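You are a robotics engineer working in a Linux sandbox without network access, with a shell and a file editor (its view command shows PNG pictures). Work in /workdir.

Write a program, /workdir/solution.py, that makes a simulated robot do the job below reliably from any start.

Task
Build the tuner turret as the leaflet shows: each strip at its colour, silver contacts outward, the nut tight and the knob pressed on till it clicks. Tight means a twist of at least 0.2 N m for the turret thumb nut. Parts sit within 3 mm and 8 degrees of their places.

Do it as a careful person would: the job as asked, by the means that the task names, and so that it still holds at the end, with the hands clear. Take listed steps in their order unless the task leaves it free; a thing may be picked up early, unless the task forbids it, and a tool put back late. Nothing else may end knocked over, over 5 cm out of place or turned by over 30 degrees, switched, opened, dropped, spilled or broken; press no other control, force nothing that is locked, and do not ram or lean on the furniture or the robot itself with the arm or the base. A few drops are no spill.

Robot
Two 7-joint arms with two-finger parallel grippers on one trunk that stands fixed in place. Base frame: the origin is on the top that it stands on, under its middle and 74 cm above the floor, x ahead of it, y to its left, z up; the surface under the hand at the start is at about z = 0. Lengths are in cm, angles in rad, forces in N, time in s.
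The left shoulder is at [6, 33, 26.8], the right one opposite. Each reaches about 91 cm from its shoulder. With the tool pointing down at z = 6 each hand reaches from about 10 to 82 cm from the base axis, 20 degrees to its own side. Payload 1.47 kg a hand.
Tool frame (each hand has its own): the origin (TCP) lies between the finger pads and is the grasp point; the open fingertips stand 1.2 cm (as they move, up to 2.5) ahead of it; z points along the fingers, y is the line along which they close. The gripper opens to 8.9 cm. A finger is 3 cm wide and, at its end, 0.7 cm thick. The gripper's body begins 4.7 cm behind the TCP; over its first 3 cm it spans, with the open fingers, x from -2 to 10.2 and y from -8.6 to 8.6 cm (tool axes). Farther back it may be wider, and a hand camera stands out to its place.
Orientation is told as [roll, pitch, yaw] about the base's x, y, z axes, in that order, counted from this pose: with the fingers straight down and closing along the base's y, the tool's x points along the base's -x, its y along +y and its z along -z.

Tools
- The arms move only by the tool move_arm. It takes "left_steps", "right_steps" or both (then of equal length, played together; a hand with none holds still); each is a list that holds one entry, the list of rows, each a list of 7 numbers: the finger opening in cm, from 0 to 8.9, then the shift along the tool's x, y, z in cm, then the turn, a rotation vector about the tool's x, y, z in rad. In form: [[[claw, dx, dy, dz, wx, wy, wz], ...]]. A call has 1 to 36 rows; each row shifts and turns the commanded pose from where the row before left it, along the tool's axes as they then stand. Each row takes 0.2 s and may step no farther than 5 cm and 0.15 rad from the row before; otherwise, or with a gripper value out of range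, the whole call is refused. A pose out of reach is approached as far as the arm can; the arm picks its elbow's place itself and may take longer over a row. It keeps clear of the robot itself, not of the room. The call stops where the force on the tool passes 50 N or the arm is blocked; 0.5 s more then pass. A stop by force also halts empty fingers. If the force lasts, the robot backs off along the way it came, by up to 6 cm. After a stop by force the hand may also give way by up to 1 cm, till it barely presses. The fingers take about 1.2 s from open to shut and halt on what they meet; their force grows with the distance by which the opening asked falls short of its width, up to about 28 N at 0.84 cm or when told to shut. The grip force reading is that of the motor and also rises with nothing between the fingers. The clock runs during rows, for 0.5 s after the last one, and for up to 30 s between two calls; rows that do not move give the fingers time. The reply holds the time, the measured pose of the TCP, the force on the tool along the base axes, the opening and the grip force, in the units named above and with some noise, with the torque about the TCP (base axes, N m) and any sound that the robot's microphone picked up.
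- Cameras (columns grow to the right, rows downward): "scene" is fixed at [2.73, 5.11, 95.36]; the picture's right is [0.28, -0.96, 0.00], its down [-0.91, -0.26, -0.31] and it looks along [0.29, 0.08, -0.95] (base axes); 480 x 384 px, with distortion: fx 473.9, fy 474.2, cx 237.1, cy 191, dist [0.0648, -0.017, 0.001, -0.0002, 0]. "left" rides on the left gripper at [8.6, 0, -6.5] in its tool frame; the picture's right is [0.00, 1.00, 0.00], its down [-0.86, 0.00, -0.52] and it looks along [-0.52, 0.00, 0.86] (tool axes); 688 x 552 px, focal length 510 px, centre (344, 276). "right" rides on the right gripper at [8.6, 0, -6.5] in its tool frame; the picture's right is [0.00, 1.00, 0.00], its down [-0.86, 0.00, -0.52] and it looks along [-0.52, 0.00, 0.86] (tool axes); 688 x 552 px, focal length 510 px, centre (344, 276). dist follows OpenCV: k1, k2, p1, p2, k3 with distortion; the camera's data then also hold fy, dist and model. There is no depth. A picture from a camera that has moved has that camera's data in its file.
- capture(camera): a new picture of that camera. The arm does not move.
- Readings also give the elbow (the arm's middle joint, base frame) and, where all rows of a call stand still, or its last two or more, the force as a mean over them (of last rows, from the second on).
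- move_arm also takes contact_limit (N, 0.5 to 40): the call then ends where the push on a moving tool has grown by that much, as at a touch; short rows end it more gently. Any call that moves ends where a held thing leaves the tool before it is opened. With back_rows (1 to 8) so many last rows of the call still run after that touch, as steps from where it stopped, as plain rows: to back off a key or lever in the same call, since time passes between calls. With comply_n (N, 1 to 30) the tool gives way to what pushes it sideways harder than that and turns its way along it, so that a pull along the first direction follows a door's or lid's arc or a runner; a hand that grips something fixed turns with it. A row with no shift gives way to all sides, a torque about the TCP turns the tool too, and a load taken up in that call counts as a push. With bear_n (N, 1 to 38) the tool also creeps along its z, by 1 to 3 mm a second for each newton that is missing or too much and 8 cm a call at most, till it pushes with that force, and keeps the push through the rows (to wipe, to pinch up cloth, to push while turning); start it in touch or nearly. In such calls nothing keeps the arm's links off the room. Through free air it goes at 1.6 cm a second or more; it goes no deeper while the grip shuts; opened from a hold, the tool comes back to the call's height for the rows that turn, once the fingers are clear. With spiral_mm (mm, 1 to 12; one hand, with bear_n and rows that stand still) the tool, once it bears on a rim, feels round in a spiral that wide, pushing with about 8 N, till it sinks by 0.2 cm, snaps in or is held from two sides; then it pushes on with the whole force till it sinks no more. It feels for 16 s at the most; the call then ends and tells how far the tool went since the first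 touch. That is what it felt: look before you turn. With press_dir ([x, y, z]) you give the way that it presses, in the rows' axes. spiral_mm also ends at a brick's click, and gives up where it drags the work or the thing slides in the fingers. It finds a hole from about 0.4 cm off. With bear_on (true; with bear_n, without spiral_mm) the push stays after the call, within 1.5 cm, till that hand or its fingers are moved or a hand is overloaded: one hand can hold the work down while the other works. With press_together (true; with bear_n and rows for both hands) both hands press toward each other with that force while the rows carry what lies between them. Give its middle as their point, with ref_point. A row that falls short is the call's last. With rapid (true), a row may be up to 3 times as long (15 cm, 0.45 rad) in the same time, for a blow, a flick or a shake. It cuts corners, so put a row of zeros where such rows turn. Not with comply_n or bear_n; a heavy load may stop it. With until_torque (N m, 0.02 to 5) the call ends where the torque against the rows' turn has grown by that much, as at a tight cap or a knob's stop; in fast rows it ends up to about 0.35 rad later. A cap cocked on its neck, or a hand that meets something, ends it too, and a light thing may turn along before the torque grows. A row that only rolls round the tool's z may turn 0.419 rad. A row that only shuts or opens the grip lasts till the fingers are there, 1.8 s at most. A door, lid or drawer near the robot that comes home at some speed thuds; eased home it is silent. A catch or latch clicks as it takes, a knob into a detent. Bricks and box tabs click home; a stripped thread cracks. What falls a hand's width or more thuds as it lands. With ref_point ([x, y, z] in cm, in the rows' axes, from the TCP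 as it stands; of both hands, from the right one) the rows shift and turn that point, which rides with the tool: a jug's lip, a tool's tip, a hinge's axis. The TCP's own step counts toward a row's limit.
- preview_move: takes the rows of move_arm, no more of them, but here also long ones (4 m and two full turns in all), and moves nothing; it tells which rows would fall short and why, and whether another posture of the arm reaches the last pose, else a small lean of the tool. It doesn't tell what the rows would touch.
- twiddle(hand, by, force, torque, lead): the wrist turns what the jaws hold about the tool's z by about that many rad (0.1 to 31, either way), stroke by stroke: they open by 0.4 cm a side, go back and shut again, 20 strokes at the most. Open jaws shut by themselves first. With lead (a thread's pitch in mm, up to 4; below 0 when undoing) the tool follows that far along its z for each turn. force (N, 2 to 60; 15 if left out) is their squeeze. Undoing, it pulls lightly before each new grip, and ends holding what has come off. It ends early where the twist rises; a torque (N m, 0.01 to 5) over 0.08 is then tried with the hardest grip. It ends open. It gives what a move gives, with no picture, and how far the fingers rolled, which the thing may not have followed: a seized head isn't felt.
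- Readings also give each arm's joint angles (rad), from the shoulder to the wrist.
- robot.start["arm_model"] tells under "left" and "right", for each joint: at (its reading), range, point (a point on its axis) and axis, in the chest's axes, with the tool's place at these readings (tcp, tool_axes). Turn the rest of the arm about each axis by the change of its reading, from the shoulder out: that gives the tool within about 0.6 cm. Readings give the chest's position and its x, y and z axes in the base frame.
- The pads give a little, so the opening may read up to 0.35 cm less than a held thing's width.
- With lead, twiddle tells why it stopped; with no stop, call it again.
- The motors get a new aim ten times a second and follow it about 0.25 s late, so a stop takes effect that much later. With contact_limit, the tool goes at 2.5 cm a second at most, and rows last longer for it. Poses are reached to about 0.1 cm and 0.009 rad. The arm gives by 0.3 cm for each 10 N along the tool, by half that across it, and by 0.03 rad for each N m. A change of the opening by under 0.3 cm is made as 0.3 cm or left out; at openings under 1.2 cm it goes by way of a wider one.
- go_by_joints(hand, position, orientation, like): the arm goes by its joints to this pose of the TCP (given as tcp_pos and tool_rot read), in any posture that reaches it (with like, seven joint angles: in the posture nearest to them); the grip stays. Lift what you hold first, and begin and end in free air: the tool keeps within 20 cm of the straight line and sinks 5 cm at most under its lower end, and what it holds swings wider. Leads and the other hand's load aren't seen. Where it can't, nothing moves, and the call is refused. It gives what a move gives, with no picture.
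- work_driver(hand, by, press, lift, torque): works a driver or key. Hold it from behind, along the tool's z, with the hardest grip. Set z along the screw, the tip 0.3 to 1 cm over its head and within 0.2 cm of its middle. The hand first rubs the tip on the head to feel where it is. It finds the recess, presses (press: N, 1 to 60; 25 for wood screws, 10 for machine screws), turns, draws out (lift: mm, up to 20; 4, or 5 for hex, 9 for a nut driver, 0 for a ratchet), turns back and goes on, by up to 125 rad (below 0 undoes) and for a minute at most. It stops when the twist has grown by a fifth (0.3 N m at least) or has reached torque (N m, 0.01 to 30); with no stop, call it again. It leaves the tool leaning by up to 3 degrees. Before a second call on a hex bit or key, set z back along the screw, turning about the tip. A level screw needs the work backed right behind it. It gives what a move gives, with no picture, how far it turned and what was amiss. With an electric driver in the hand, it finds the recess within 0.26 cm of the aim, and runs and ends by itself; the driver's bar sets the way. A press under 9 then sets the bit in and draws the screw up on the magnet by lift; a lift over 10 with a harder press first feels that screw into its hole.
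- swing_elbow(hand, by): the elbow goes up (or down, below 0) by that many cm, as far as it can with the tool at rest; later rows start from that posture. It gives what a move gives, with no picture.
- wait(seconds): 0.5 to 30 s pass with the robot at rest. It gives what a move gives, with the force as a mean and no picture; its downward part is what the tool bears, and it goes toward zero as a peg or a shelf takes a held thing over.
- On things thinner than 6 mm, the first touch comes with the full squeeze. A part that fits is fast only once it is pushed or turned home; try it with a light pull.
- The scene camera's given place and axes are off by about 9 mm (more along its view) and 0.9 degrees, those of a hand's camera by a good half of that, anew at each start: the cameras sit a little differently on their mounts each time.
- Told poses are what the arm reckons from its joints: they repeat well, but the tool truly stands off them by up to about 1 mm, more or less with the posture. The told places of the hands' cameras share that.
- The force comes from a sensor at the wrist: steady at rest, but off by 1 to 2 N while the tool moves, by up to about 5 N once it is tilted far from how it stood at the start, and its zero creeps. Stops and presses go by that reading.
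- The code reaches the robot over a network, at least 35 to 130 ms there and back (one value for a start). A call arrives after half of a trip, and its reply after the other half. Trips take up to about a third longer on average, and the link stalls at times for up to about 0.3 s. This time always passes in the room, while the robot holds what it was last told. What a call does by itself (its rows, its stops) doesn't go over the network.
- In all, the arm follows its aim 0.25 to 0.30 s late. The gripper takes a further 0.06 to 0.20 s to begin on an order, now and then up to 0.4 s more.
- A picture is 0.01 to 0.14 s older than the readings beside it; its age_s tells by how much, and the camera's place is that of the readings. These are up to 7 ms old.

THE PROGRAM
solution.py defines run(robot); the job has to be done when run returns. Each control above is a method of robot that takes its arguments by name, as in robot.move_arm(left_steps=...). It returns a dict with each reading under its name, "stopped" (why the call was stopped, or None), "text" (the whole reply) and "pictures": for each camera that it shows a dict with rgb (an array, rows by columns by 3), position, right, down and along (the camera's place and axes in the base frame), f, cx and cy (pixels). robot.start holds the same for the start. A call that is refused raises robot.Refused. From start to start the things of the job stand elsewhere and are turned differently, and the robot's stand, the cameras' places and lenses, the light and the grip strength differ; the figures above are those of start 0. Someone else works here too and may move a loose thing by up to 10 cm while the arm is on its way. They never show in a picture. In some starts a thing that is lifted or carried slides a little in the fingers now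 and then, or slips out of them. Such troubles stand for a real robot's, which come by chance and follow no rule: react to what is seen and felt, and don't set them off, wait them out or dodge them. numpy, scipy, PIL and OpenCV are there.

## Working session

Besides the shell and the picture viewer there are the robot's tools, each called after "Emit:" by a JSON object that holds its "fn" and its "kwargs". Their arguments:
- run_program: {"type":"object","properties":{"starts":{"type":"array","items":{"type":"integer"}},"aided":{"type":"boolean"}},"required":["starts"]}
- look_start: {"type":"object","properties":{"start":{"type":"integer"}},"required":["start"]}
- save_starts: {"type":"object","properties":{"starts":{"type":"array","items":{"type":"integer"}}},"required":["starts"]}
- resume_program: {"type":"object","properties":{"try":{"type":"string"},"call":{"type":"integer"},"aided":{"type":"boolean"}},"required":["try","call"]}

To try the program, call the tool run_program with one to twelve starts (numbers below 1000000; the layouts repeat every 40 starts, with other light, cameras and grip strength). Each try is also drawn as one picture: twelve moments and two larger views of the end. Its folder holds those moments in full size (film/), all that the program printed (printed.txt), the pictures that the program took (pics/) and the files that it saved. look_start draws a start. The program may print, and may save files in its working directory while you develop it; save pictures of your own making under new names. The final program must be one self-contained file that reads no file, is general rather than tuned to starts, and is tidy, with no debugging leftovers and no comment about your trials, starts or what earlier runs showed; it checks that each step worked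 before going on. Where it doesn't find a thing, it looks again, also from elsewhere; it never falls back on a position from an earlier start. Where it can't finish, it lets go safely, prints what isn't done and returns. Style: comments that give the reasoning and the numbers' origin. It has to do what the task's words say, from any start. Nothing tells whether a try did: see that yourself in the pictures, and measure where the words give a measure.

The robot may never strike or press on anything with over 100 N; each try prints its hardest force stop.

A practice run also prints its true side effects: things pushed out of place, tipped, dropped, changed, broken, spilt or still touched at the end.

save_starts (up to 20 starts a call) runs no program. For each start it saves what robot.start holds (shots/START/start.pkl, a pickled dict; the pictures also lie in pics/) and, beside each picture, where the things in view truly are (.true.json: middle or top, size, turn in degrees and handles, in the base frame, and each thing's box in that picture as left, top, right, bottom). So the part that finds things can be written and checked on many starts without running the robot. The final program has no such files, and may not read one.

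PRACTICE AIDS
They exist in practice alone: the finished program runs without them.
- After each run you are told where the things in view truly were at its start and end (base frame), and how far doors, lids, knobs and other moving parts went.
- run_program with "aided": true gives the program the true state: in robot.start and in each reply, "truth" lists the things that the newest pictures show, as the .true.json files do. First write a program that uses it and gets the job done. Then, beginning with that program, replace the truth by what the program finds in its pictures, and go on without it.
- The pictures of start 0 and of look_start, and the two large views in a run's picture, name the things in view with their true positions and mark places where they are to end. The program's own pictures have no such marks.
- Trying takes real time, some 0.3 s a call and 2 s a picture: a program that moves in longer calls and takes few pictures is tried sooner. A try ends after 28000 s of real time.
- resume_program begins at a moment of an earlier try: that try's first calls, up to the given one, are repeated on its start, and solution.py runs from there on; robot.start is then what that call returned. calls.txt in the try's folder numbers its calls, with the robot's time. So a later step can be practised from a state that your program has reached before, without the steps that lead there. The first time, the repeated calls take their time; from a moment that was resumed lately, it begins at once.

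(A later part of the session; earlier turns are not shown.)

```bash
cd /workdir; cat src/e_more.py; 
```

```text
# ---------------------------------------------------------------------------------------------
# A thing that has slipped out of the fingers may lie or lean anywhere, or have fallen into a hole.
# ---------------------------------------------------------------------------------------------

# What it may lie on: the bench, the block's top and its side, and the drum's base.
GROUNDS = np.array([(100, 118, 99), (165, 128, 86), (70, 57, 34), (185, 177, 155)])
LAMPS = np.array([1.05, 1.0, 0.93])
SHADE, GLARE = np.array(list(product(np.geomspace(0.3, 1.2, 7), (0, 10, 22, 36, 54, 78)))).T[..., None]
CLOUD = np.random.default_rng(0).uniform(-1, 1, (500, 3))
SHAFT = 0.25                # a strip's shaft has its middle this far ahead of the head's

# `pose` is x, y and z of the middle, then yaw and tilt; `side` counts quarter turns about the thing's own axis.
Sighting = namedtuple("Sighting", "score pose side hole")
Hole = namedtuple("Hole", "place yaw rim")
# A point that the fingers can take, the direction they close in, the width there, and how far down the thing they may go.
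Grip = namedtuple("Grip", "point across width floor", defaults=[-np.inf])


def box_edges(low, high):
    corners = [np.where(corner, high, low) for corner in product((0, 1), repeat=3)]
    return joined(*(line(a, b, int(norm(b - a) / 0.4)) for a, b in product(corners, corners) if (a != b).sum() == 1 == (a < b).sum()))


class StripShape:
    """A strip about its middle."""

    # Head, neck, board, foot and coil, each from its low to its high corner; all but the coil have the strip's colour.
    boxes = np.array([[(-0.6, -0.6, 2.0), (0.6, 0.6, 3.4)], [(-0.1, -0.6, 1.4), (0.6, 0.6, 2.0)],
                      [(0.3, -0.6, -2.6), (0.6, 0.6, 1.4)], [(-0.1, -0.57, -3.38), (0.55, 0.57, -2.6)],
                      [(-0.05, -0.21, -2.6), (0.3, 0.21, 1.4)]])
    core = np.array([(0, 0, 2.7), (SHAFT, 0, 0), (SHAFT, 0, -2.4)])
    # For each side, the tilts and heights of the middle with which it rests on a flat. With its contacts up, its foot droops.
    rests = [((0.0, 3.4), (1.5, 0.41) if side == 2 else (PI / 2, 0.6)) for side in range(4)]
    # By the head, the middle or the foot, or end to end.
    grips = [Grip(point, np.eye(3)[axis], width) for point, axis, width in (
        ((0, 0, 2.7), 1, 1.2), ((0, 0, 2.7), 0, 1.2), ((0.2, 0, -0.4), 1, 1.2), ((0.3, 0, -0.4), 0, 0.7),
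        ((0.2, 0, -2.9), 1, 1.15), ((0.25, 0, -2.9), 0, 0.7), ((0.2, 0, 0), 2, 6.8))]
    leans, skews = np.radians([0, 7, -7, 15, -15, 30, -30, 45, -45]), (0, 0.35, -0.35)

    def __init__(self, strip):
        self.colours = [COLOURS[STRIPS[strip.slot]]]
        self.rivals = [rgb for rgb in COLOURS.values() if rgb not in self.colours]
        self.lines = joined(*(box_edges(*box) for box in self.boxes[:4]),
                            *(line((0.1, y, -2.6), (0.1, y, 1.4), 12) for y in (-0.22, 0.22)),
                            *(placed(circle(0.12, 0, 4), [0.66, 0, z], turn(1, PI / 2)) for z in np.linspace(-2.25, 0.65, 6)))

    def edges(self, sight):
        return self.lines

    def entries(self, points, sight, shrink):
        """How far behind each point the line of sight enters each piece."""
        ends = (self.boxes + [[shrink], [-shrink]] - points[:, None, None]) / (sight + 1e-9)
        enter, leave = ends.min(2).max(-1), ends.max(2).min(-1)
        return np.where(enter < leave, enter, np.inf)

    @staticmethod
    def guesses(heads, agreed, solids):
        """Yields the poses and sides of the likeliest sticks that start at one of these patches of the colour."""
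        heads = (heads[:80, None] + np.outer([-0.4, 0, 0.4], UP)).reshape(-1, 3)
        angles = np.array([(yaw, tilt) for tilt in np.arange(12) * PI / 18
                           for yaw in np.linspace(0, 2 * PI, int(60 * np.sin(tilt)) + 1, endpoint=False)])
        ways = (turn(2, angles[:, 0]) @ turn(1, angles[:, 1]))[:, :, 2]
        sticks = heads[:, None, None] - ways[:, None] * np.linspace(0, 5.6, 10)[:, None]
        scores = (agreed(sticks, 0.1, 0.15) * (clearance(sticks, solids) > 0.15)).mean(-1)
        middles = heads[:, None] - 2.7 * ways
        for _ in range(8):
            i, j = np.unravel_index(scores.argmax(), scores.shape)
            yaw, tilt = angles[j]
            yield from product((np.r_[middles[i, j], yaw, tilt], np.r_[middles[i, j], yaw + PI, PI - tilt]), range(4))
            scores[norm(middles - middles[i, j]) < 1.2] = 0


class PartShape:
    """A round part about its middle."""

    core, rivals = np.zeros((1, 3)), []
    leans, skews = np.radians([0, 15, -15, 30, -30, -34, 45, 55, 60, 65]), (0,)

    def __init__(self, part):
        half = part.height / 2
        self.colours, self.body = part.colours, np.array(part.body) - [0, half, half]
        rims = {(part.radius, z) for z in part.body[0][1:]} | {*part.circles, (0.43, 0)}
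        self.rims = joined(*(circle(radius, z - half, 24) for radius, z in sorted(rims)))
        # On its side the knob rests on its skirt and its top's edge; the discs don't stay on edge.
        side = (1.73, 1.62) if part is KNOB else (PI / 2, part.radius)
        self.rests = [[(0.0, half), side, (PI, half)]]
        self.grips = [Grip((0, 0, (low + high) / 2), heading(yaw), 2 * radius, max(self.body[:k, 2], default=-np.inf) + 0.1)
                      for k, (radius, low, high) in enumerate(self.body) for yaw in np.arange(6) * PI / 6]
        if part is STAR:                    # the pads meet the tips of its teeth
            self.grips[:6] = [grip._replace(width=4.3) for grip in self.grips[:6]]

    def edges(self, sight):
        """Its rims, and the flanks that stand out against the ground along this line of sight."""
        aside = np.cross(UP, sight) / (norm(sight[:2]) + 1e-9)
        return joined(self.rims, *(line(side * radius * aside + low * UP, side * radius * aside + high * UP,
                                        int(10 * (high - low) * norm(sight[:2]) / norm(sight) / radius))
                                   for radius, low, high in self.body for side in (1, -1)))

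    def entries(self, points, sight, shrink):
        """How far behind each point the line of sight enters each piece."""
        radius, low, high = (self.body + [-shrink, shrink, -shrink]).T
        square = sight[:2] @ sight[:2] + 1e-9
        nearest = -points[:, :2] @ sight[:2, None] / square
        inside = radius ** 2 - norm(points[:, :2] + nearest * sight[:2])[:, None] ** 2
        chord, ends = np.sqrt(np.maximum(inside, 0) / square), (np.array([low, high])[:, None] - points[:, 2:]) / (sight[2] + 1e-9)
        enter, leave = np.maximum(nearest - chord, ends.min(0)), np.minimum(nearest + chord, ends.max(0))
        return np.where(enter < leave, enter, np.inf)

    def guesses(self, patches, agreed, solids):
        """Yields the ways in which it may rest at the best patches of its colour on the bench, and at the best elsewhere."""
        levels = flat_under(patches, solids)
        low = (levels == 0) & (patches[:, 2] < 3)
        for group in (np.c_[patches, levels][low], np.c_[patches, levels][~low]):
            for _ in range(6):
                for (*patch, level), (tilt, height) in product(group[:1], self.rests[0]):
                    middle = at_height(patch, level + height) if patch[2] < level + 3 else patch
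                    yield from ((np.r_[middle, yaw, tilt], 0) for yaw in np.arange(8 if 0 < tilt < PI else 1) * PI / 4)
                group = group[norm(group - group[:1]) > 1.5]


def shape_of(thing):
    return StripShape(thing) if isinstance(thing, Strip) else PartShape(thing)


def stray_axes(poses, side):
    return turn(2, poses[..., 3]) @ turn(1, poses[..., 4]) @ turn(2, side * PI / 2)


def clearance(points, solids):
    return np.min([points[..., 2]] + [solid.distance(points) for solid in solids], 0)


def flat_under(points, solids):
    """The height of the bench, or of the low solid on it, under these points."""
    return np.max([solid.top * (solid.distance(points * [1, 1, 0]) < 0) for solid in solids if solid.top <= BLOCK_TOP], 0)


def likeness(view, shape):
    """For each pixel, the chance that it shows one of the shape's colours, in some shade and glare, and no other."""
    def traits(rgb):
        return np.concatenate([hue(rgb) / 0.05, np.log(rgb.mean(-1, keepdims=True) + 20) / 0.15], -1).astype(np.float32)

    def misfit(rgb, gloss):
        looks = traits(SHADE * rgb + gloss * GLARE * LAMPS)
        rarity = ((np.log(SHADE / 0.8) / 0.6) ** 2 + (GLARE / 50) ** 2)[:, 0].astype(np.float32)
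        return (norm(looks) ** 2 + rarity - 2 * seen @ looks.T).min(-1) + norm(seen) ** 2

    seen = traits(view.image)
    own = np.min([misfit(rgb * LAMPS, 1.0) for rgb in shape.colours], 0)
    rivals = np.min([misfit(ground, 0.4) for ground in GROUNDS] + [misfit(rgb * LAMPS, 1.0) + 3 for rgb in shape.rivals], 0)
    chance = expit((np.minimum(rivals, 14) - own) / 2) * (view.fingers == 0)
    chance[[0, -1]] = chance[:, [0, -1]] = 0
    return chance.astype(np.float32)


def find_stray(views, thing, near, reach, solids, holes):
    """The best Sighting within `reach` of `near`, or in one of the holes. Below 1.3 it is none."""
    # On the plate the star sinks into its own shadow, and only its teeth stand out.
    if thing is STAR and np.median([fit_star(view, holes[0].place)[1] for view in views]) > 0.5:
        return Sighting(2.0, np.r_[holes[0].place + STAR.height / 2 * UP, 0, 0], 0, holes[0])
    shape, rng = shape_of(thing), np.random.default_rng(0)
    chances, cloud = [likeness(view, shape) for view in views], CLOUD * (np.array([thing.radius, thing.radius, thing.height / 2]) + 0.55)

    screens = [solid for solid in solids if solid.radius > 4 and solid.distance(near) < reach + 12]

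    def agreed(points, blur, spread):
        """How much all views show patches of the colour at these points that are no wider than the thing."""
        values = []
        for view, chance in zip(views, chances):
            cm = view.focal / norm(view.camera()[0] - near)
            grown, wide = (np.ones((2 * int(r * cm) + 1,) * 2, np.uint8) for r in (spread, thing.radius + 0.3 + blur + spread))
            chance = cv2.dilate(cv2.GaussianBlur(chance, (0, 0), blur * cm), grown)
            values.append(view.sample(view.pixels(points), np.sqrt(cv2.morphologyEx(chance, cv2.MORPH_TOPHAT, wide))))
        return 0.6 * np.mean(values, 0) + 0.4 * np.min(values, 0)

    def fits(poses, side, edge_weight, rim=-np.inf):
        """How well the colour (up to 1) and the edges (up to their weight) above the height `rim` fit in each view, at nearly equal poses."""
        mean, turned, scores = poses.mean(0), stray_axes(poses, side).swapaxes(1, 2), []
        R = stray_axes(mean, side)
        probes = cloud[mean[2] + cloud @ R[2] > rim]
        for view, chance in zip(views, chances):
            sight = mean[:3] - view.camera()[0]
            if rim < 0 and (clearance(mean[:3] - np.linspace(0.05, 0.35, 12)[:, None] * sight, screens) < -0.2).any():
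                scores.append(np.full(len(poses), 0.35 * (1 + edge_weight)))    # out of sight, which speaks neither for nor against
                continue
            enter = shape.entries(probes, sight @ R, 0.0)
            coloured = np.isfinite(enter.min(1)) & (enter.argmin(1) < 4)
            weights = (coloured - coloured.mean()) / (coloured.var() + 1e-3) / len(probes)
            scores.append(view.sample(view.pixels(probes @ turned + poses[:, None, :3]), chance) @ weights)
            if edge_weight:
                points, tangents = shape.edges(sight @ R)
                free = (shape.entries(points, sight @ R, 0.04).min(1) > 0) & (mean[2] + points @ R[2] > rim)
                pixels, normals = edge_pixels(view, points[free] @ turned + poses[:, None, :3], tangents[free] @ turned)
                slope = norm(view.sample(pixels + normals) - view.sample(pixels - normals))
                scores[-1] += edge_weight * (view.shows(pixels) * slope / (slope + 15)).mean(1)
        return np.array(scores)

    def rate(poses, side, hole, edge_weight):
        """Poses that nearly rest on a flat are made to do so. They count more, as do those in a hole; those
        inside a solid or where the fingers found nothing count less."""
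        if hole:
            return fits(poses, side, edge_weight, hole.rim + 0.3) + 0.1
        level, resting = flat_under(poses[:, :3], solids), False
        for tilt, height in shape.rests[side]:
            close = (np.abs(poses[:, 4] - tilt) < 0.12) & (np.abs(poses[:, 2] - level - height) < 0.35)
            poses[close, 2], poses[close, 4] = level[close] + height, tilt
            resting = resting | close
        core = shape.core @ stray_axes(poses, side).swapaxes(1, 2) + poses[:, None, :3]
        sunk = np.clip(0.25 - clearance(core, solids), 0, 0.25).sum(1)
        missed = sum(norm(poses[:, :3] - miss) < 1 for miss in thing.misses)
        return fits(poses, side, edge_weight) + 0.1 * resting - sunk - 0.2 * missed

    def improved(sighting, spread, edge_weight):
        _, pose, side, hole = sighting
        freedom = [0.3, 0.3, 0, 0, 0] if hole else [1, 1, 1.5, 0.3 / max(abs(np.sin(pose[4])), 0.15), 0.4]
        poses = pose + spread * rng.normal(size=(120, 5)) * freedom
        best = poses[np.argsort(-rate(poses, side, hole, edge_weight).mean(0))[:6]].mean(0, keepdims=True)
        return Sighting(rate(best, side, hole, edge_weight).mean(), best[0], side, hole)

    def distinct(sightings):
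        marks = [np.r_[s.pose[:3], stray_axes(s.pose, s.side)[:, 2], s.side, bool(s.hole)] for s in sightings]
        return [s for k, s in enumerate(sightings) if all(norm(marks[k] - mark) > 0.25 for mark in marks[:k])]

    cells = grid(reach, 0.3)[:, :, None] + at_height(near, 0) + np.arange(0.3, max(solid.top for solid in solids if solid.top < 16) + 1, 0.3)[:, None] * UP
    patches = agreed(cells, thing.radius / 2, 0.0)
    peaks = (patches == maximum_filter(patches, 3)) & (patches > 0.1)
    patches = cells[peaks][np.argsort(-patches[peaks])]
    size = max(thing.height, 2 * thing.radius)                  # it can't be farther than this from what bears it
    bearers = [solid.top * (solid.distance(patches * [1, 1, 0]) < size) for solid in solids if solid.top < LEAFLET_TOP]
    patches = patches[(clearance(patches, solids) > 0.2) & (patches[:, 2] < np.max(bearers, 0) + size)]
    tries = [Sighting(0, pose, side, None) for pose, side in (shape.guesses(patches, agreed, solids) if len(patches) else ())]
    tries += [Sighting(0, np.r_[hole.place + thing.height / 2 * UP, hole.yaw, 0], 0, hole) for hole in holes]
    # The colour draws a pose in from afar, and the edges make it exact.
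    for spread, edge_weight, kept in ((0.35, 0, 32), (0.25, 0, 20), (0.18, 0.5, 12), (0.14, 1, 8), (0.1, 1.5, 6),
                                      (0.07, 2, 4), (0.05, 2, 4), (0.03, 2, 4)):
        tries = distinct(sorted((improved(sighting, spread, edge_weight) for sighting in tries), key=lambda s: -s.score))[:kept]
    log("stray tries", [(round(float(s.score), 2), s.side, s.pose.round(2).tolist(), bool(s.hole)) for s in tries[:3]])
    return tries[0]


# How far a grip's point may lie off the pads' middle line and behind their tips, and the share of a strip's head that they then miss.
BITES = np.array(list(product(np.linspace(-1.5, 1.5, 11), [0], (0.8, 0.55, 0.42, 0.33, 0.24, 0.15))))
BITE_LACKS = 1 - np.minimum((2.2 - np.abs(BITES[:, 0])) / 1.6, 1) * (BITES[:, 2] + 0.6) / 1.4 + 0.02 * np.abs(BITES[:, 0])


def finger_points(opening):
    """Points all over both fingers' pads and their backing, in the tool's frame."""
    one = np.array(list(product(np.linspace(-1.5, 1.5, 5), (0, 0.7), range(5))) + list(product((-0.9, 0, 0.9), (1.4,), range(1, 5))))
    one = one * [1, 1, -1] + [0, opening / 2, reach_of_tips(opening)]
    return np.vstack([one, one * [1, -1, 1]])


def stray_grips(shape, middle, R, solids):
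    """Yields the tool poses in which the fingers get round a thing, each with the number of its grip, what
    its bite lacks, and by how much the pads are out of true with the thing."""
    solids = [solid for solid in solids if solid.distance(middle) < 12]
    for (number, grip), sign, lean, skew in product(enumerate(shape.grips), (1, -1), shape.leans, shape.skews):
        y = sign * R @ grip.across
        if abs(y[2]) > 0.6 or (skew and grip.across[2]):
            continue
        z = (y * y[2] - UP) / np.sqrt(1 - y[2] ** 2)
        axes = rotation(skew * R[:, 2]) @ np.c_[np.cross(y, z), y, z] @ turn(1, lean)
        places = middle + R @ grip.point + (BITES - [0, 0, reach_of_tips(grip.width)]) @ axes.T
        fingers = places[:, None] + np.vstack([finger_points(grip.width), finger_points(grip.width + 1.0)]) @ axes.T
        free = (clearance(fingers, solids) > 0.12) & ((fingers - middle) @ R[:, 2] > grip.floor)
        lacks = np.where(free.all(1), BITE_LACKS, np.inf)
        if np.isfinite(lacks.min()):
            yield (places[lacks.argmin()], axes), number, lacks.min(), abs(skew)
```

```bash
cd /workdir; cat src/f_rig.py; cat dev/hooks.py
```

```text
# ---------------------------------------------------------------------------------------------
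# The robot, with its commanded poses and what is known of the room.
# ---------------------------------------------------------------------------------------------

# An idle arm stands tall with its hand high in front; the left one leans away from the wall.
PARKING = {"left": np.array([-1.57, 0.25, 1.4, 0.7, 0.0, 1.3, 0.0]),
           "right": np.array([-0.1, -0.4, 0.0, 1.3, 0.0, 1.8, 0.0])}
LEG = np.array([0.45] * 6 + [1.0])      # over longer legs the robot may pick another posture than the one asked for
STILL = [0.0] * 6
AWKWARD = 4.0               # the cost of a tight posture or of turning the wrist over; plain moves cost 1 to 3

# A posture in which an arm may arrive at a pose; `choice` tells the caller which of its wishes that is.
Stop = namedtuple("Stop", "cost hand posture pose choice")


class Trouble(Exception):
    """A step didn't work out."""


class Setback(Trouble):
    """A step failed in a way that a new look and a new try may mend."""


class Slip(Setback):
    """A held thing is gone; `place` is where its underside was due by then."""

    def __init__(self, thing, place):
        super().__init__(f"the {thing.name} slipped out of the fingers")
        self.place = place


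def toil(start, goal):
    """The cost of going from one posture to others. Turning the wrist over swings the hand wide."""
    return norm((goal - start) * JOINT_WEIGHT) + AWKWARD * (goal[..., 5] * start[5] < 0)


class Rig:
    def __init__(self, robot):
        self.robot, self.now = robot, robot.start
        self.aim = {hand: self.pose(hand) for hand in HANDS}
        self.claw = {hand: min(8.9, self.opening(hand)) for hand in HANDS}
        self.holds = {}                     # what each hand carries
        self.lens = {hand: Camera() for hand in HANDS}
        self.parked = set()
        self.shunned = []                   # stops from which the hand didn't get down to a thing
        self.busy = "left"                  # the hand that travelled last
        self.way_up = UP                    # and the way by which it has to leave the work, for 1 cm up
        self.wall = None
        # Until the leaflet is found, all the room in which it may stand counts as taken.
        self.solids = {"leaflet": Solid((75, 0), LEAFLET_TOP, half=(38, 150), lean=0.4, gap=1.0)}

    def pose(self, hand):
        roll, pitch, yaw = self.now[hand + "_tool_rot"]
        return np.array(self.now[hand + "_tcp_pos"], float), tool_axes(yaw, pitch, roll)

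    def joints(self, hand):
        return np.array(self.now[hand + "_joint angles"]) * SIGN[hand]

    def opening(self, hand):
        return self.now[hand + "_opening"]

    def call(self, control, **arguments):
        """Works one of the robot's controls, and notices when a held thing is gone."""
        self.now = getattr(self.robot, control)(**arguments)
        for hand, hold in list(self.holds.items()):
            if self.opening(hand) < hold.thing.width - 0.5:
                del self.holds[hand]
                self.aim[hand] = self.pose(hand)
                raise Slip(hold.thing, hold.underside(self.pose(hand)))
        return self.now

    def view(self, hand, picture):
        return View(picture, self.pose(hand)[0], self.lens[hand], self.opening(hand))

    def look(self, hand):
        """A picture, taken once the arm has settled so that the pose read belongs to it."""
        self.call("wait", seconds=0.5)
        reply = self.robot.capture(camera=hand)
        keep(self, hand, reply)
        return self.view(hand, reply["pictures"][hand])

    # ----- Straight moves -----

    def rows(self, hand, rows, **options):
        """Plays rows and keeps track of the commanded pose, from which the next rows count."""
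        self.parked.discard(hand)
        self.claw[hand] = rows[-1][0]
        reply = self.call("move_arm", **{hand + "_steps": [[[float(v) for v in row] for row in rows]]}, **options)
        place, R = self.aim[hand]
        for row in rows:
            place, R = place + R @ row[1:4], R @ rotation(row[4:])
        self.aim[hand] = place, R
        if reply["stopped"] or "bear_n" in options or norm(self.pose(hand)[0] - place) > 0.5:
            self.aim[hand] = self.pose(hand)
        return reply

    def glide(self, hand, place, R=None, claw=None, step=3.0, **options):
        """Moves the tool along a straight line, in rows of `step` cm at most."""
        start, axes = self.aim[hand]
        shift = np.asarray(place, float) - start
        spin = np.zeros(3) if R is None else rotation_vector(axes.T @ R)
        count = int(np.clip(np.ceil(max(norm(shift) / step, norm(spin) / 0.12)), 1, 36))
        claw = self.claw[hand] if claw is None else claw
        return self.rows(hand, [[claw, *((axes @ rotation(spin * k / count)).T @ shift / count), *(spin / count)]
                                for k in range(count)], **options)

    def rise(self, hand):
        """Takes the hand up to where it and its load may travel."""
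        place, R = self.aim[hand]
        balls = self.tool_balls(hand)
        lift = TRAVEL_FLOOR + 0.6 - (place[2] + balls[:, :3] @ R[2] - balls[:, 3]).min()
        if lift > 2.5:
            self.glide(hand, place + 2 * self.way_up, step=1.0)     # gently while it is between other things
        if lift > 0.3:
            self.glide(hand, place + lift * self.way_up)
        self.way_up = UP

    def swivel(self, hand, angle):
        """Rolls the hand by this much, to the side with more room."""
        rolls = np.array([angle, -angle])
        spare = self.space(hand).margins(self.joints(hand) + rolls[:, None] * np.eye(7)[6], low=True).min(1)
        self.glide(hand, self.aim[hand][0], self.aim[hand][1] @ turn(2, rolls[spare.argmax()]))

    def grip(self, hand, claw):
        self.rows(hand, [[claw, *STILL]])
        return self.opening(hand)

    # ----- Ways through free air -----

    def tool_balls(self, hand):
        balls = hand_balls(min(8.9, self.opening(hand)))
        return np.vstack([balls, self.holds[hand].balls()]) if hand in self.holds else balls

    def space(self, hand, claw=None, planning=False, solids=None):
        """What this arm has to keep clear of; for `planning` the other arm counts as parked."""
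        other = other_hand(hand)
        centres, radii, _ = arm_balls(other, PARKING[other] if planning else self.joints(other), self.tool_balls(other))
        others = np.vstack([np.c_[centres[0], radii], column_balls(other)])
        return Space(hand, self.tool_balls(hand) if claw is None else hand_balls(claw), others, self.wall,
                     solids or list(self.solids.values()))

    def stops(self, hands, choices, claw=None, cost=0.0, roll=0.0, solids=None):
        """All postures that serve one of the choices; the less room they leave, the more they cost.

        Each choice is a list of tool poses: where to arrive, then where to go on to in straight lines."""
        found = []
        for hand in hands:
            space = self.space(hand, claw, True, solids)
            found += [Stop(cost + 0.4 * max(0, 3 - spare) + AWKWARD * (spare < 0.7), hand, q, poses[0], choice)
                      for choice, poses in choices.items() for q, spare in zip(*space.options(poses, roll)) if spare >= 0]
        return [stop._replace(cost=stop.cost + AWKWARD * sum(
            other.hand == stop.hand and norm(other.posture - stop.posture) < 0.9 for other in self.shunned)) for stop in found]

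    def travel(self, tiers, claw=None):
        """Takes a hand to the best stop that it can get to, and returns that stop or None.

        `tiers` yields lists of stops; a later one is only worked out if nothing good came before."""
        def effort(stop):
            share = 1.0 if stop.hand in self.holds else 0.6
            return stop.cost + share * toil(self.joints(stop.hand), stop.posture) + (other_hand(stop.hand) not in self.parked)

        stops, tries = [], 16
        for tier in chain(tiers, [None]):
            stops += tier or []
            while stops and tries:
                stop = min(stops, key=effort)
                if tier is not None and stop.cost >= AWKWARD:
                    break
                self.park(other_hand(stop.hand))
                if claw is not None and abs(claw - self.claw[stop.hand]) > 0.01:
                    self.grip(stop.hand, claw)
                log("travel", stop.hand, round(stop.cost, 1), round(effort(stop), 1), stop.posture)
                self.busy, start = stop.hand, self.joints(stop.hand)
                if self.go(stop.hand, stop.posture, stop.pose):
                    return stop
                tries -= 1
                if self.now["stopped"] or norm(self.joints(stop.hand) - start) < 0.05:
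                    stops = [s for s in stops if s.hand != stop.hand or norm(s.posture - stop.posture) > 0.5]
        return None

    def park(self, hand):
        for attempt in range(6):
            if hand in self.parked:
                return
            now = self.joints(hand)
            goal = np.r_[PARKING[hand][:6], np.clip(now[6], -2.5, 2.5) * (1 - attempt / 5)]
            if now[5] < 0 and attempt < 3:          # a wrist that is turned over may stay so
                goal[4:6] = 2.6 * np.sign(now[4]), -1.3
            if self.go(hand, goal, tool_pose(hand, goal)):
                self.parked.add(hand)
        if hand not in self.parked:
            raise Trouble(f"the {hand} arm can't get out of the way")

    def go(self, hand, goal, goal_pose):
        """Goes to a posture, in legs so short that the robot keeps to the planned way."""
        way = self.space(hand).route(self.joints(hand), goal)
        if way is None:
            log("no route")
            return False
        self.parked.discard(hand)
        legs = [q for a, b in zip(way, way[1:]) for q in np.linspace(a, b, int(np.abs((b - a) / LEG).max()) + 2)[1:]]
        return all(self.leg(hand, q, goal_pose if q is legs[-1] else tool_pose(hand, q)) for q in legs)

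    def leg(self, hand, q, pose, halvings=2):
        """Tells whether the arm got to this posture. A leg that is refused is often taken in halves."""
        try:
            reply = self.call("go_by_joints", hand=hand, position=pose[0].tolist(),
                              orientation=tool_angles(pose[1]).tolist(), like=(q * SIGN[hand]).tolist())
        except self.robot.Refused as refusal:
            log("refused", hand, self.joints(hand), q, refusal)
            half = (self.joints(hand) + q) / 2
            return (halvings > 0 and self.leg(hand, half, tool_pose(hand, half), halvings - 1)
                    and self.leg(hand, q, pose, halvings - 1))
        self.aim[hand] = self.pose(hand) if reply["stopped"] else pose
        log("leg", hand, "off", np.abs(self.joints(hand) - q).max().round(2), pose[0], self.space(hand).margins(self.joints(hand))[0].min().round(1))
        if reply["stopped"] and hand in self.holds:
            self.grip(hand, 0.0)            # shows whether the load is still there
        # With the wrist straight, joints 5 and 7 trade angles freely; so the links' places are compared.
        planned, reached = arm_balls(hand, np.array([q, self.joints(hand)]), hand_balls(0))[0]
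        return not reply["stopped"] and norm(reached - planned).max() < 5
import pickle
np.set_printoptions(precision=2,suppress=True,linewidth=220)
_N=[0]; _LOG=open('log.txt','w'); TAG=['']; TRUTH={}
def log(*a): print(*a,file=_LOG,flush=True)
def keep(rig,hand,reply):
    _N[0]+=1; pic=dict(reply['pictures'][hand]); name=f'v{_N[0]:03d}_{hand}_{TAG[0]}'
    for t in reply.get('truth') or []: TRUTH[t['name']]=t
    cv2.imwrite(name+'.png',pic.pop('rgb')[:,:,::-1])
    pickle.dump(dict(pic=pic,tcp=rig.pose(hand)[0],hand=hand,opening=rig.opening(hand),truth=reply.get('truth'),mount=rig.lens[hand].mount.copy(),gain=rig.lens[hand].gain.copy(),q=rig.joints(hand),hold=(rig.holds[hand].offset,rig.holds[hand].axes) if hand in rig.holds else None),open(name+'.pkl','wb'))
    log('picture',name)
_call=Rig.call
def _logged(self,control,**k):
    try: o=_call(self,control,**k)
    except Setback:
        log('LOST in',control,self.now['time_s'],self.now['stopped'],[l[:160] for l in self.now['text'].split('\n') if 'heard' in l]); raise
    extra=[l[:160] for l in o['text'].split('\n') if not any(l.startswith(x) for x in('time_s','left_','right_','chest','left joints','right joints','head','stops so'))]
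    h=k.get('hand') or ('left' if 'left_steps' in k else 'right')
    if control!='wait' and (control!='go_by_joints' or extra):
        log(f"  {control} {h} t={o['time_s']} p={o[h+'_tcp_pos']} F={o[h+'_ft_force']} o={o[h+'_opening']}",{a:b for a,b in k.items() if 'steps' not in a and a not in('press_dir','like','orientation','hand')} or '',extra or '')
    for hand,hold in self.holds.items():
        t=truth_of(hold.thing,{t['name']:t for t in o.get('truth') or []})
        if t:
            tool=self.pose(hand); A=tool[1]@hold.axes; e=(np.array(t['centre'])-hold.underside(tool)-A[:,2]*t['size'][2]/2)@tool[1]
            dt=t['tilt']-np.degrees(np.arccos(np.clip(A[2,2],-1,1)))
            if norm(e-getattr(hold,'_e',0))>0.25 or abs(dt-getattr(hold,'_t',0))>3:
                log('SLID',hold.thing.name,o['time_s'],control,e,'dtilt',round(dt),t['centre'],'open',o[hand+'_opening']); hold._e=e; hold._t=dt
    if any('leant' in l for l in extra): print('LEANT',o['time_s'],extra)
    return o
Rig.call=_logged
def tag(name): TAG[0]=name.replace(' strip','').split()[-1]; log('=====',name)
def compare(thing,hold=None,tool=None):
    key=thing.name.replace(' strip',' channel')
    for n,t in TRUTH.items():
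        if n.startswith(key) or (key.split()[-1] in n and 'channel' not in key):
            if hold is None: mid=thing.place+UP*t['size'][2]/2; yaw=thing.yaw
            else: A=tool[1]@hold.axes; mid=hold.underside(tool)+A[:,2]*t['size'][2]/2; yaw=np.arctan2(A[1,0],A[0,0])
            e=np.array(t['centre'])-mid
            log('TRUTH',n,'held' if hold else 'lying','err',e if hold is None else e@tool[1],'tilt',t.get('tilt'),'dyaw',round(np.degrees(wrap(np.radians(t['yaw']-90)-yaw,PI/6)),1))

def truth_of(thing,T):
    key=thing.name.replace(' strip',' channel')
    for n,t in T.items():
        if n.startswith(key) or (key.split()[-1] in n and 'channel' not in key): return t

def compare_stray(strip,s):
    t=truth_of(strip,TRUTH)
    log('STRAY',strip.name,'score',round(s.score,2),'side',s.side,'hole',bool(s.hole),s.pose,*(('err',s.pose[:3]-t['centre'],'tilt',round(np.degrees(s.pose[4])),t['tilt']) if t else ()))
```

```bash
cd /workdir; sed -n 1,380p src/g_task.py
```

```text
# ---------------------------------------------------------------------------------------------
# The job.
# ---------------------------------------------------------------------------------------------

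FINGER = 2.5                # the fingertips stand this far ahead of the TCP when nearly shut
CARRY = TRAVEL_FLOOR + 0.5  # height of a carried thing's underside
SLOT_RADIUS = 3.3           # from the spindle to the middle of a seated strip's head
YAWS = np.arange(12) * PI / 6
# Close to its own column an arm only gets there with the hand leaning.
PITCHES = ((0.0,), (-0.17, 0.17), (-0.3, 0.3), (-0.45, 0.45), (-0.6, 0.6))
# Before they are screwed or pressed home, these two rest higher than their seats.
REST = {NUT: 14.0, KNOB: 14.95}
EARLY = 1.2                 # a strip is let go this far over the bottom of a socket, and slides down the rest
TIGHT = 0.27                # N m; the task asks for 0.2, and the pads slip on the nut at about 0.33


def grasp_pose(thing, place, yaw, pitch):
    """The tool pose that holds the thing at this place.

    A leaning finger, 3 cm wide, dips one corner; the low parts are taken near that corner."""
    R = tool_axes(yaw, pitch)
    x = np.clip(-3 * pitch, -0.9, 0.9) if isinstance(thing, Part) else 0.0
    return place + (thing.tips + (1.5 - abs(x)) * abs(np.sin(pitch))) * UP - R @ [x, 0, FINGER], R


def approach(thing, yaw, pitch):
    """The way to a thing on the bench, for 1 cm up: along the fingers, which gets under the mast's beam.
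    Only a strip has to leave its socket straight up."""
    along = tool_axes(yaw, pitch)[:, 2]
    return along / along[2] if isinstance(thing, Part) else UP


def way_down(place, way_up=UP):
    """Places on a straight line from carrying height to this one."""
    return [place + height * way_up for height in np.linspace(CARRY - place[2], 0, 4)]


def descent(thing, place, yaw, pitch, way_up=UP):
    return [grasp_pose(thing, point, yaw, pitch) for point in way_down(place, way_up)]


def release(thing, place):
    """Where a thing is let go that is to end up at this place."""
    return place + EARLY * UP if isinstance(thing, Strip) else place


def strip_ways(strip, pose, side, solids):
    """The ways (cost, thing, its frame, tool pose) to take a strip that lies or leans: those that can stand it up, with
    the fingers at its head and pointing toward its foot, and those that can lay it flat, the best first."""
    middle, R, standing, laying = pose[:3], stray_axes(pose, side), [], []
    for tool, grip, lack, skew in stray_grips(StripShape, middle, R, solids):
        along, width = tool[1][:, 2], StripShape.grips[grip].width
        lean, slant = np.arccos(np.clip([-along[2], -along @ R[:, 2]], -1, 1))
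        if grip < 2 and not skew and slant < 1.35:
            standing.append(((lean ** 2 + slant ** 2) / 2 + lack, strip, (middle - 3.4 * R[:, 2], R), tool))
        if abs(slant - PI / 2) < 0.9:
            up = np.cross(R[:, 2], np.cross(R[:, 2], along)) / np.sin(slant)
            under = min(-0.6, ((tool[0] - middle + finger_points(width) @ tool[1].T) @ up).min())
            frame = middle + under * up, np.c_[R[:, 2], np.cross(up, R[:, 2]), up]
            laying.append((lean ** 2 + lack + 2 * skew + 0.1 * grip - under / 2, Thing(strip.name, 1.2, 3.4, width, 0, 0), frame, tool))
    return standing, sorted(laying, key=lambda way: way[0])


def part_ways(part, pose, solids):
    """The ways to take a part and set it down more upright, the best first. The hand leans one way to take it and the
    other to let it go, which turns it by up to 115 degrees. From within 75 degrees a disc topples upright; nut and
    knob may need a second turn."""
    shape, middle, R, ways = PartShape(part), pose[:3], stray_axes(pose, 0), []
    hull = np.vstack([circle(radius, z, 24)[0] for radius, *ends in shape.body for z in ends])
    for (place, axes), grip, lack, _ in stray_grips(shape, middle, R, solids):
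        width = shape.grips[grip].width
        balls = hand_balls(width + 1.0)
        balls = balls[balls[:, 2] < -3]
        if (place[2] + balls[:, :3] @ axes[2] - balls[:, 3]).min() < 1.1:
            continue
        # For each lean of the hand at the end: which way is up, the part's tilt, and how far it has to fall.
        leans = np.arange(-1.1, 1.5, 0.03)
        ups = np.c_[np.sin(leans), 0 * leans, -np.cos(leans)] @ axes.T
        tilts = np.arccos(np.clip(abs(ups @ R[:, 2]) if part is COLLAR else ups @ R[:, 2], -1, 1))
        lowest = ((hull @ R.T) @ ups.T).min(0)
        under = np.min([lowest, ((place - middle + finger_points(width) @ axes.T) @ ups.T).min(0) - 0.1,
                        ((place - middle + balls[:, :3] @ axes.T) @ ups.T - balls[:, 3:]).min(0) - 1.5], 0)
        costs = 1.5 * tilts + 8 * np.maximum(tilts - 1.15, 0) + 0.3 * (lowest - under) + 0.1 * leans ** 2
        k = np.where(lowest - under < 3.5, costs, np.inf).argmin()
        frame = middle + under[k] * ups[k], np.c_[np.cross(axes[:, 1], ups[k]), axes[:, 1], ups[k]]
        cost = costs[k] + lack + 0.3 * np.arccos(-axes[2, 2]) ** 2
        ways.append((cost, Thing(part.name, -2 * under[k], part.radius, width, 0, 0), frame, (place, axes)))
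    ways.sort(key=lambda way: way[0])
    return [(cost - ways[0][0], *way) for cost, *way in ways if cost < ways[0][0] + AWKWARD]


class Hold:
    """How a thing sits in a hand: its underside and its axes in the tool's frame."""

    def __init__(self, thing, hand, tool, frame):
        self.thing, self.hand = thing, hand
        self.offset, self.axes = (frame[0] - tool[0]) @ tool[1], tool[1].T @ frame[1]

    def tool_pose(self, place, yaw):
        R = turn(2, yaw) @ self.axes.T
        return place - R @ self.offset, R

    def underside(self, tool):
        return tool[0] + tool[1] @ self.offset

    def balls(self):
        points = np.vstack([circle(self.thing.radius, z, 4)[0] for z in np.arange(0.4, self.thing.height, 2)])
        return np.c_[self.offset + points @ self.axes.T, np.full(len(points), 0.4)]


class Job:
    def __init__(self, robot):
        self.rig = Rig(robot)
        self.strips = [Strip(slot) for slot in range(12)]
        self.drum = self.block = None       # x, y and yaw
        self.sockets = None                 # the one that each strip stands in
        self.drums = {}                     # the drum as each calibrated arm reckons it, up to 0.2 cm apart
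        self.views = []                     # of the whole bench
        self.done = []

    # ----- Getting to know the bench -----

    def look_at(self, target, distance, yaws, slant, hands=None):
        """A picture of `target` toward one of these yaws, or None if no hand gets there."""
        rig, claw = self.rig, None if self.rig.holds else 8.9
        distance = max(distance, (TRAVEL_FLOOR + 11 - target[2]) / np.cos(slant))   # the fingertips are 11 cm under the camera at most
        stop = rig.travel((rig.stops(hands or self.drums or HANDS,
                                     {(yaw, spin): [look_pose(target, distance, yaw, slant, spin)]
                                      for yaw in yaws for spin in spins}, claw, cost=spins[-1])
                           for spins in ((0.0,), (-0.8, 0.8), (-1.6, 1.6), (-2.6, 2.6))), claw)
        return stop and rig.look(stop.hand)

    def more_views(self):
        """Yields pictures of the bench piece by piece, for a thing that hasn't been found yet."""
        for x in (22, 6, 38):
            for y in self.rig.wall - np.array([46, 68, 24]):
                view = self.look_at(np.array([x, y, 0]), 40, YAWS, 0.25)
                if view:
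                    yield view

    def find(self, name, finder):
        """What the finder makes of the pictures of the bench; more are taken until it succeeds."""
        for extra in chain([[]], ([view] for view in self.more_views())):
            self.views += extra
            found = finder(self.views)
            if found is not None:
                return found
        raise Trouble(f"the {name} wasn't found")

    def prepare(self):
        rig = self.rig
        wall = find_wall(rig.view("left", rig.robot.start["pictures"]["left"]))
        rig.wall = wall or SHOULDER["left"][1] + 15         # while unseen, as close as the arm allows
        tag("survey")
        for hand, y in (("right", -12), ("right", 14), ("left", min(rig.wall - 20, 48))):
            view = self.look_at(np.array([26, y, 0]), 48, (0.5, -0.5, 0, PI / 2, -PI / 2), 0.0, [hand])
            self.views += [view] if view else []
        rig.wall = wall or self.find("wall", lambda views: find_wall(views[-1]))
        self.drum = self.find("drum", find_drum)
        # The leaflet stands behind the drum, where the fingers may have hidden its edge so far.
        self.views += filter(None, [self.look_at(np.array([42, self.drum[1], 0]), 45, (0.0, 0.5, -0.5), 0.35)])
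        leaflets = find_leaflets(*bench_map(self.views))
        log("leaflets", [(s.place, s.half, s.axes[1, 0].round(2)) for s in leaflets])
        if leaflets:
            rig.solids = {f"leaflet {k}": solid for k, solid in enumerate(leaflets)}
        # Other jobs stand to the right, with a leaflet each and a picture tube 20 cm tall.
        rig.solids["neighbours"] = Solid(self.drum[:2] + [40, -100], LEAFLET_TOP, half=(46, 50))
        tag("cal")
        for hand in HANDS:
            self.calibrate(hand)
        if not self.drums:
            raise Trouble("no camera made out the drum")
        self.place_drum(self.drum)
        self.block = self.find("block of strips", lambda views: find_block(views, rig.wall))
        tag("block")
        self.read_block()
        for part in PARTS:
            if not self.search(part, self.views):
                raise Trouble(f"the {part.name} wasn't found")

    def calibrate(self, hand):
        """Looks at the drum from all round, with the tool upright as it will be at work."""
        rig, views = self.rig, []
        stops = rig.stops([hand], {k: [(at_height(self.drum, 21.5) + 2 * heading(yaw), tool_axes(yaw))]
                                   for k, yaw in enumerate(YAWS)}, 6.0)
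        sides = np.unique([stop.choice for stop in stops if stop.cost < AWKWARD])
        for count in (4, 3) if len(sides) >= 4 else ():
            for side in sides[np.linspace(4 - count, len(sides), count, endpoint=False).astype(int)]:
                if rig.travel([[stop for stop in stops if stop.choice == side]], 6.0):
                    views.append(rig.look(hand))
            # A view from straight above tells a shift of the camera from a tilt.
            if rig.travel([rig.stops([hand], {(yaw, side): [look_pose(at_height(self.drum, 0) + side * heading(yaw + PI / 2), 30, yaw)]
                                              for yaw in YAWS[sides] for side in (-5, 5)}, 6.0)], 6.0):
                views.append(rig.look(hand))
            drum, support = calibrate(views, self.drum) if len(views) >= 4 else (None, 0)
            if support > 0.5:
                self.drum = self.drums[hand] = drum
                return

    def place_drum(self, drum):
        self.drum, self.drums = drum, {hand: own + drum - self.drum for hand, own in self.drums.items()}
        self.rig.solids.update(spindle=Solid(drum, SPINDLE_TOP, radius=0.3, gap=0.0), drum=Solid(drum, 9.7, radius=4.5),
                               base=Solid(drum, 1.4, half=(6.8, 6.8), yaw=drum[2]))

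    def spindle(self, hand):
        """The spindle's x and y as the hand sees them from where it is, which takes out the arm's own error.
        If the drum has been moved, it is found anew instead, and the hand has to come again."""
        centre, there = sight_drum(self.rig.look(hand), self.drums[hand], PLATE in self.done)
        if there:
            return centre
        looks = (self.look_at(at_height(self.drum, 2), 42, YAWS[k:k + 3], 0.3, [hand]) for k in (0, 4, 8))
        views = list(filter(None, looks))
        drum = trace_drum(views, self.drum) if views else None
        if drum is None:
            raise Trouble("the drum isn't where it was")
        self.place_drum(self.drum + drum - self.drums[hand])
        return None

    def read_block(self):
        """Looks at the strips twice, from their front or back, so that no glare falsifies a colour."""
        sides = self.block[2] + np.array([0, PI])
        looks = (self.look_at(at_height(self.block, 5), 30, sides + offset, CAMERA_TILT) for offset in (0.25, -0.25, 0.0, 0.4, -0.4))
        views = list(islice(filter(None, looks), 2))
        if not views:
            raise Trouble("the strips can't be seen from close by")
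        block = np.mean([align_block(view, self.block) for view in views], 0)
        block, self.sockets = read_block(views, block)
        self.place_block(block)

    def place_block(self, block):
        self.block = block
        self.rig.solids["block"] = Solid(block, HEAD_TOP, half=BLOCK_HALF, yaw=block[2])
        for strip, socket in zip(self.strips, self.sockets):
            strip.place = at_height(block, HEAD_TOP - strip.height) + turn(2, block[2]) @ SOCKETS[socket]
            strip.yaw = block[2]

    def follow_block(self, strip):
        """Looks whether the block, with the strips after this one still in it, has been moved."""
        for distance, slant in ((40, 0.2), (50, 0.0)):
            view = self.look_at(at_height(self.block, 3), distance, YAWS, slant)
            block = view and find_block([view], self.rig.wall, self.sockets[strip.slot:], self.block[2])
            if block is not None:
                log("block moved by", block - self.block)
                if norm((block - self.block) * [1, 1, 8]) > 0.35:       # else the first, closer looks are the better ones
                    self.place_block(block)
                return

    def search(self, part, views):
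        """Finds an upright part in these pictures, else round its last place, else anywhere on the bench.
        Tells whether it was found; other things score up to about 0.5."""
        last = part.place
        gone = [place for other in PARTS[:PARTS.index(part)] for place in other.misses + [other.place]]    # old pictures show them

        def doubt(place):
            # The job's parts are laid out within 33 cm of the drum; a part that was moved is within 10 of where it was.
            astray = abs(place[1] - self.drum[1]) - 33 if last is None else norm(place - last[:2]) - 12
            return np.clip(0.03 * astray, 0, 0.3) + 0.3 * sum(norm(place - spot[:2]) < 1.5 for spot in part.misses + gone)

        nearby = (self.look_at(last, 36, YAWS[k:k + 4], 0.3) for k in (0, 4, 8) if last is not None)
        best = -1, None, None
        for batch in chain([views], ([view] for view in chain(nearby, self.more_views()) if view)):
            for view in batch:
                for score, place in spot_part(view, part):
                    if score - doubt(place) > best[0]:
                        best = score - doubt(place), at_height(place, 0), view
            if best[0] > 0.62:
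                break
        log("search", part.name, best[:2])
        if best[0] > (0.3 if last is None else 0.52):
            _, part.place, part.view = best
        return part.place is not last

    # ----- Taking a thing -----

    def seats(self, thing):
        """Where the thing belongs, and the yaws at which it may be put there."""
        if isinstance(thing, Strip):
            angle = self.drum[2] + SLOT_ANGLES[thing.slot]
            return at_height(self.drum, thing.seat) + SLOT_RADIUS * heading(angle), [angle]
        return at_height(self.drum, thing.seat), YAWS

    def grasps(self, thing, hands, goal, goal_yaws):
        """Yields tiers of stops over the thing from which it can be taken and brought to `goal`."""
        rig, strip = self.rig, isinstance(thing, Strip)
        # A strip fits between its neighbours only when it is held by its flanks.
        turns = (PI, 0.0) if strip else YAWS
        crowding = {angle: 0.0 if strip else 20 * clutter(thing.view, thing, angle) for angle in turns}
        for pitches in PITCHES:
            tier = []
            for hand, pitch in product(hands, pitches):
                starts = rig.stops([hand], {angle: descent(thing, thing.place, thing.yaw + angle, pitch,
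                                                           approach(thing, angle, pitch)) for angle in turns},
                                   thing.width + 1.8, cost=3 * abs(pitch))
                ends = rig.stops([hand] if starts else [],
                                 {angle: descent(thing, goal, goal_yaws[0] + angle, pitch) for angle in turns}, thing.width + 1)
                for start in starts:
                    onward = [end for end in ends if end.choice == start.choice or not strip]
                    if onward:
                        costs = toil(start.posture, np.array([end.posture for end in onward])) + [end.cost for end in onward]
                        tier.append(start._replace(cost=start.cost + costs.min() - 1 + crowding[start.choice],
                                                   choice=(thing.yaw + start.choice, pitch)))
            yield tier

    def locate(self, thing, view):
        """Corrects the thing's place by a close look."""
        if isinstance(thing, Strip):
            place = find_head(view, thing.place, thing.yaw)
        else:
            place = find_part(view, thing, thing.place)
        if place is None:
            thing.misses.append(thing.place)
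            raise Setback(f"the {thing.name} isn't where it was")
        thing.place = at_height(place, thing.place[2])
        compare(thing)

    def take(self, thing, stop):
        """Takes the thing from this stop above it."""
        rig, hand = self.rig, stop.hand
        log("take", thing.name, hand, stop.choice, thing.place)
        rig.way_up = approach(thing, *stop.choice)
        heights = (9.5,) if isinstance(thing, Strip) else (CARRY, 6.0)
        for height in heights if hand in self.drums else ():
            rig.glide(hand, *grasp_pose(thing, thing.place + height * rig.way_up, *stop.choice))
            self.locate(thing, rig.look(hand))
        tool = grasp_pose(thing, thing.place, *stop.choice)
        return self.seize(thing, (thing.place, turn(2, thing.yaw)), stop, tool, 2.5)

    def seize(self, thing, frame, stop, tool, feel):
        """Goes down to the pose `tool`, the last `feel` cm gently, and lifts the thing whose place and axes are `frame`."""
        rig, hand = self.rig, stop.hand
        rig.glide(hand, tool[0] + feel * rig.way_up, tool[1], claw=max(rig.claw[hand], thing.width + 1.0))
        rig.glide(hand, *tool, step=0.5, contact_limit=6)
        if norm(rig.pose(hand)[0] - tool[0]) > 0.3:
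            rig.shunned.append(stop)
            raise Setback(f"the fingers met something over the {thing.name}")
        hold = Hold(thing, hand, rig.aim[hand], frame)
        if abs(rig.grip(hand, 0.0) - thing.width) > 0.3:
            raise Setback(f"the fingers missed the {thing.name}")
        rig.holds[hand] = hold
        rig.rise(hand)
        return hold

    def fetch(self, thing):
        """Takes the thing with a hand that can also fit it."""
        rig, claw = self.rig, thing.width + 1.8
        stop = rig.travel(self.grasps(thing, self.drums, *self.seats(thing)), claw)
        if stop:
            return self.take(thing, stop)
        if isinstance(thing, Part):
            # Either hand may first bring it out to a free spot in the middle, where both get at it.
            spot, view = self.free_spot(), self.look_at(thing.place, 28, YAWS, 0.35)
            if view:
                self.locate(thing, view)
                stop = rig.travel(self.grasps(thing, HANDS, spot, YAWS), claw)
            if stop:
                self.put_down(self.take(thing, stop), spot, YAWS)
                raise Setback(f"the {thing.name} has to be taken anew")
        raise Trouble(f"no arm reaches the {thing.name}")

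    # ----- Putting it somewhere -----

    def carry(self, hold, place, yaws, solids=None):
        """Brings the thing over a place; returns the yaw at which it got there, or None."""
        rig = self.rig
        ways = {yaw: [hold.tool_pose(point, yaw) for point in way_down(place)] for yaw in yaws}
        stop = rig.travel([rig.stops([hold.hand], ways, solids=solids)])
        return stop and stop.choice

    def sink(self, hold, place, yaw, slack):
        """Lowers the thing to a place, feeling for the hole where it sticks; tells whether it got there."""
        rig, hand = self.rig, hold.hand
        rig.glide(hand, *hold.tool_pose(place - 0.3 * UP, yaw), step=0.3, contact_limit=5)
        for feel in ({}, {"spiral_mm": 3}, {"spiral_mm": 3}, None):
            there = hold.underside(rig.pose(hand))[2] < place[2] + slack
            if there or feel is None:
                return there
            rig.rows(hand, [[0.0, *STILL]] * 3, bear_n=4, press_dir=(-hold.axes[:, 2]).tolist(), **feel)

    def let_go(self, hold):
        self.rig.holds.pop(hold.hand, None)
```

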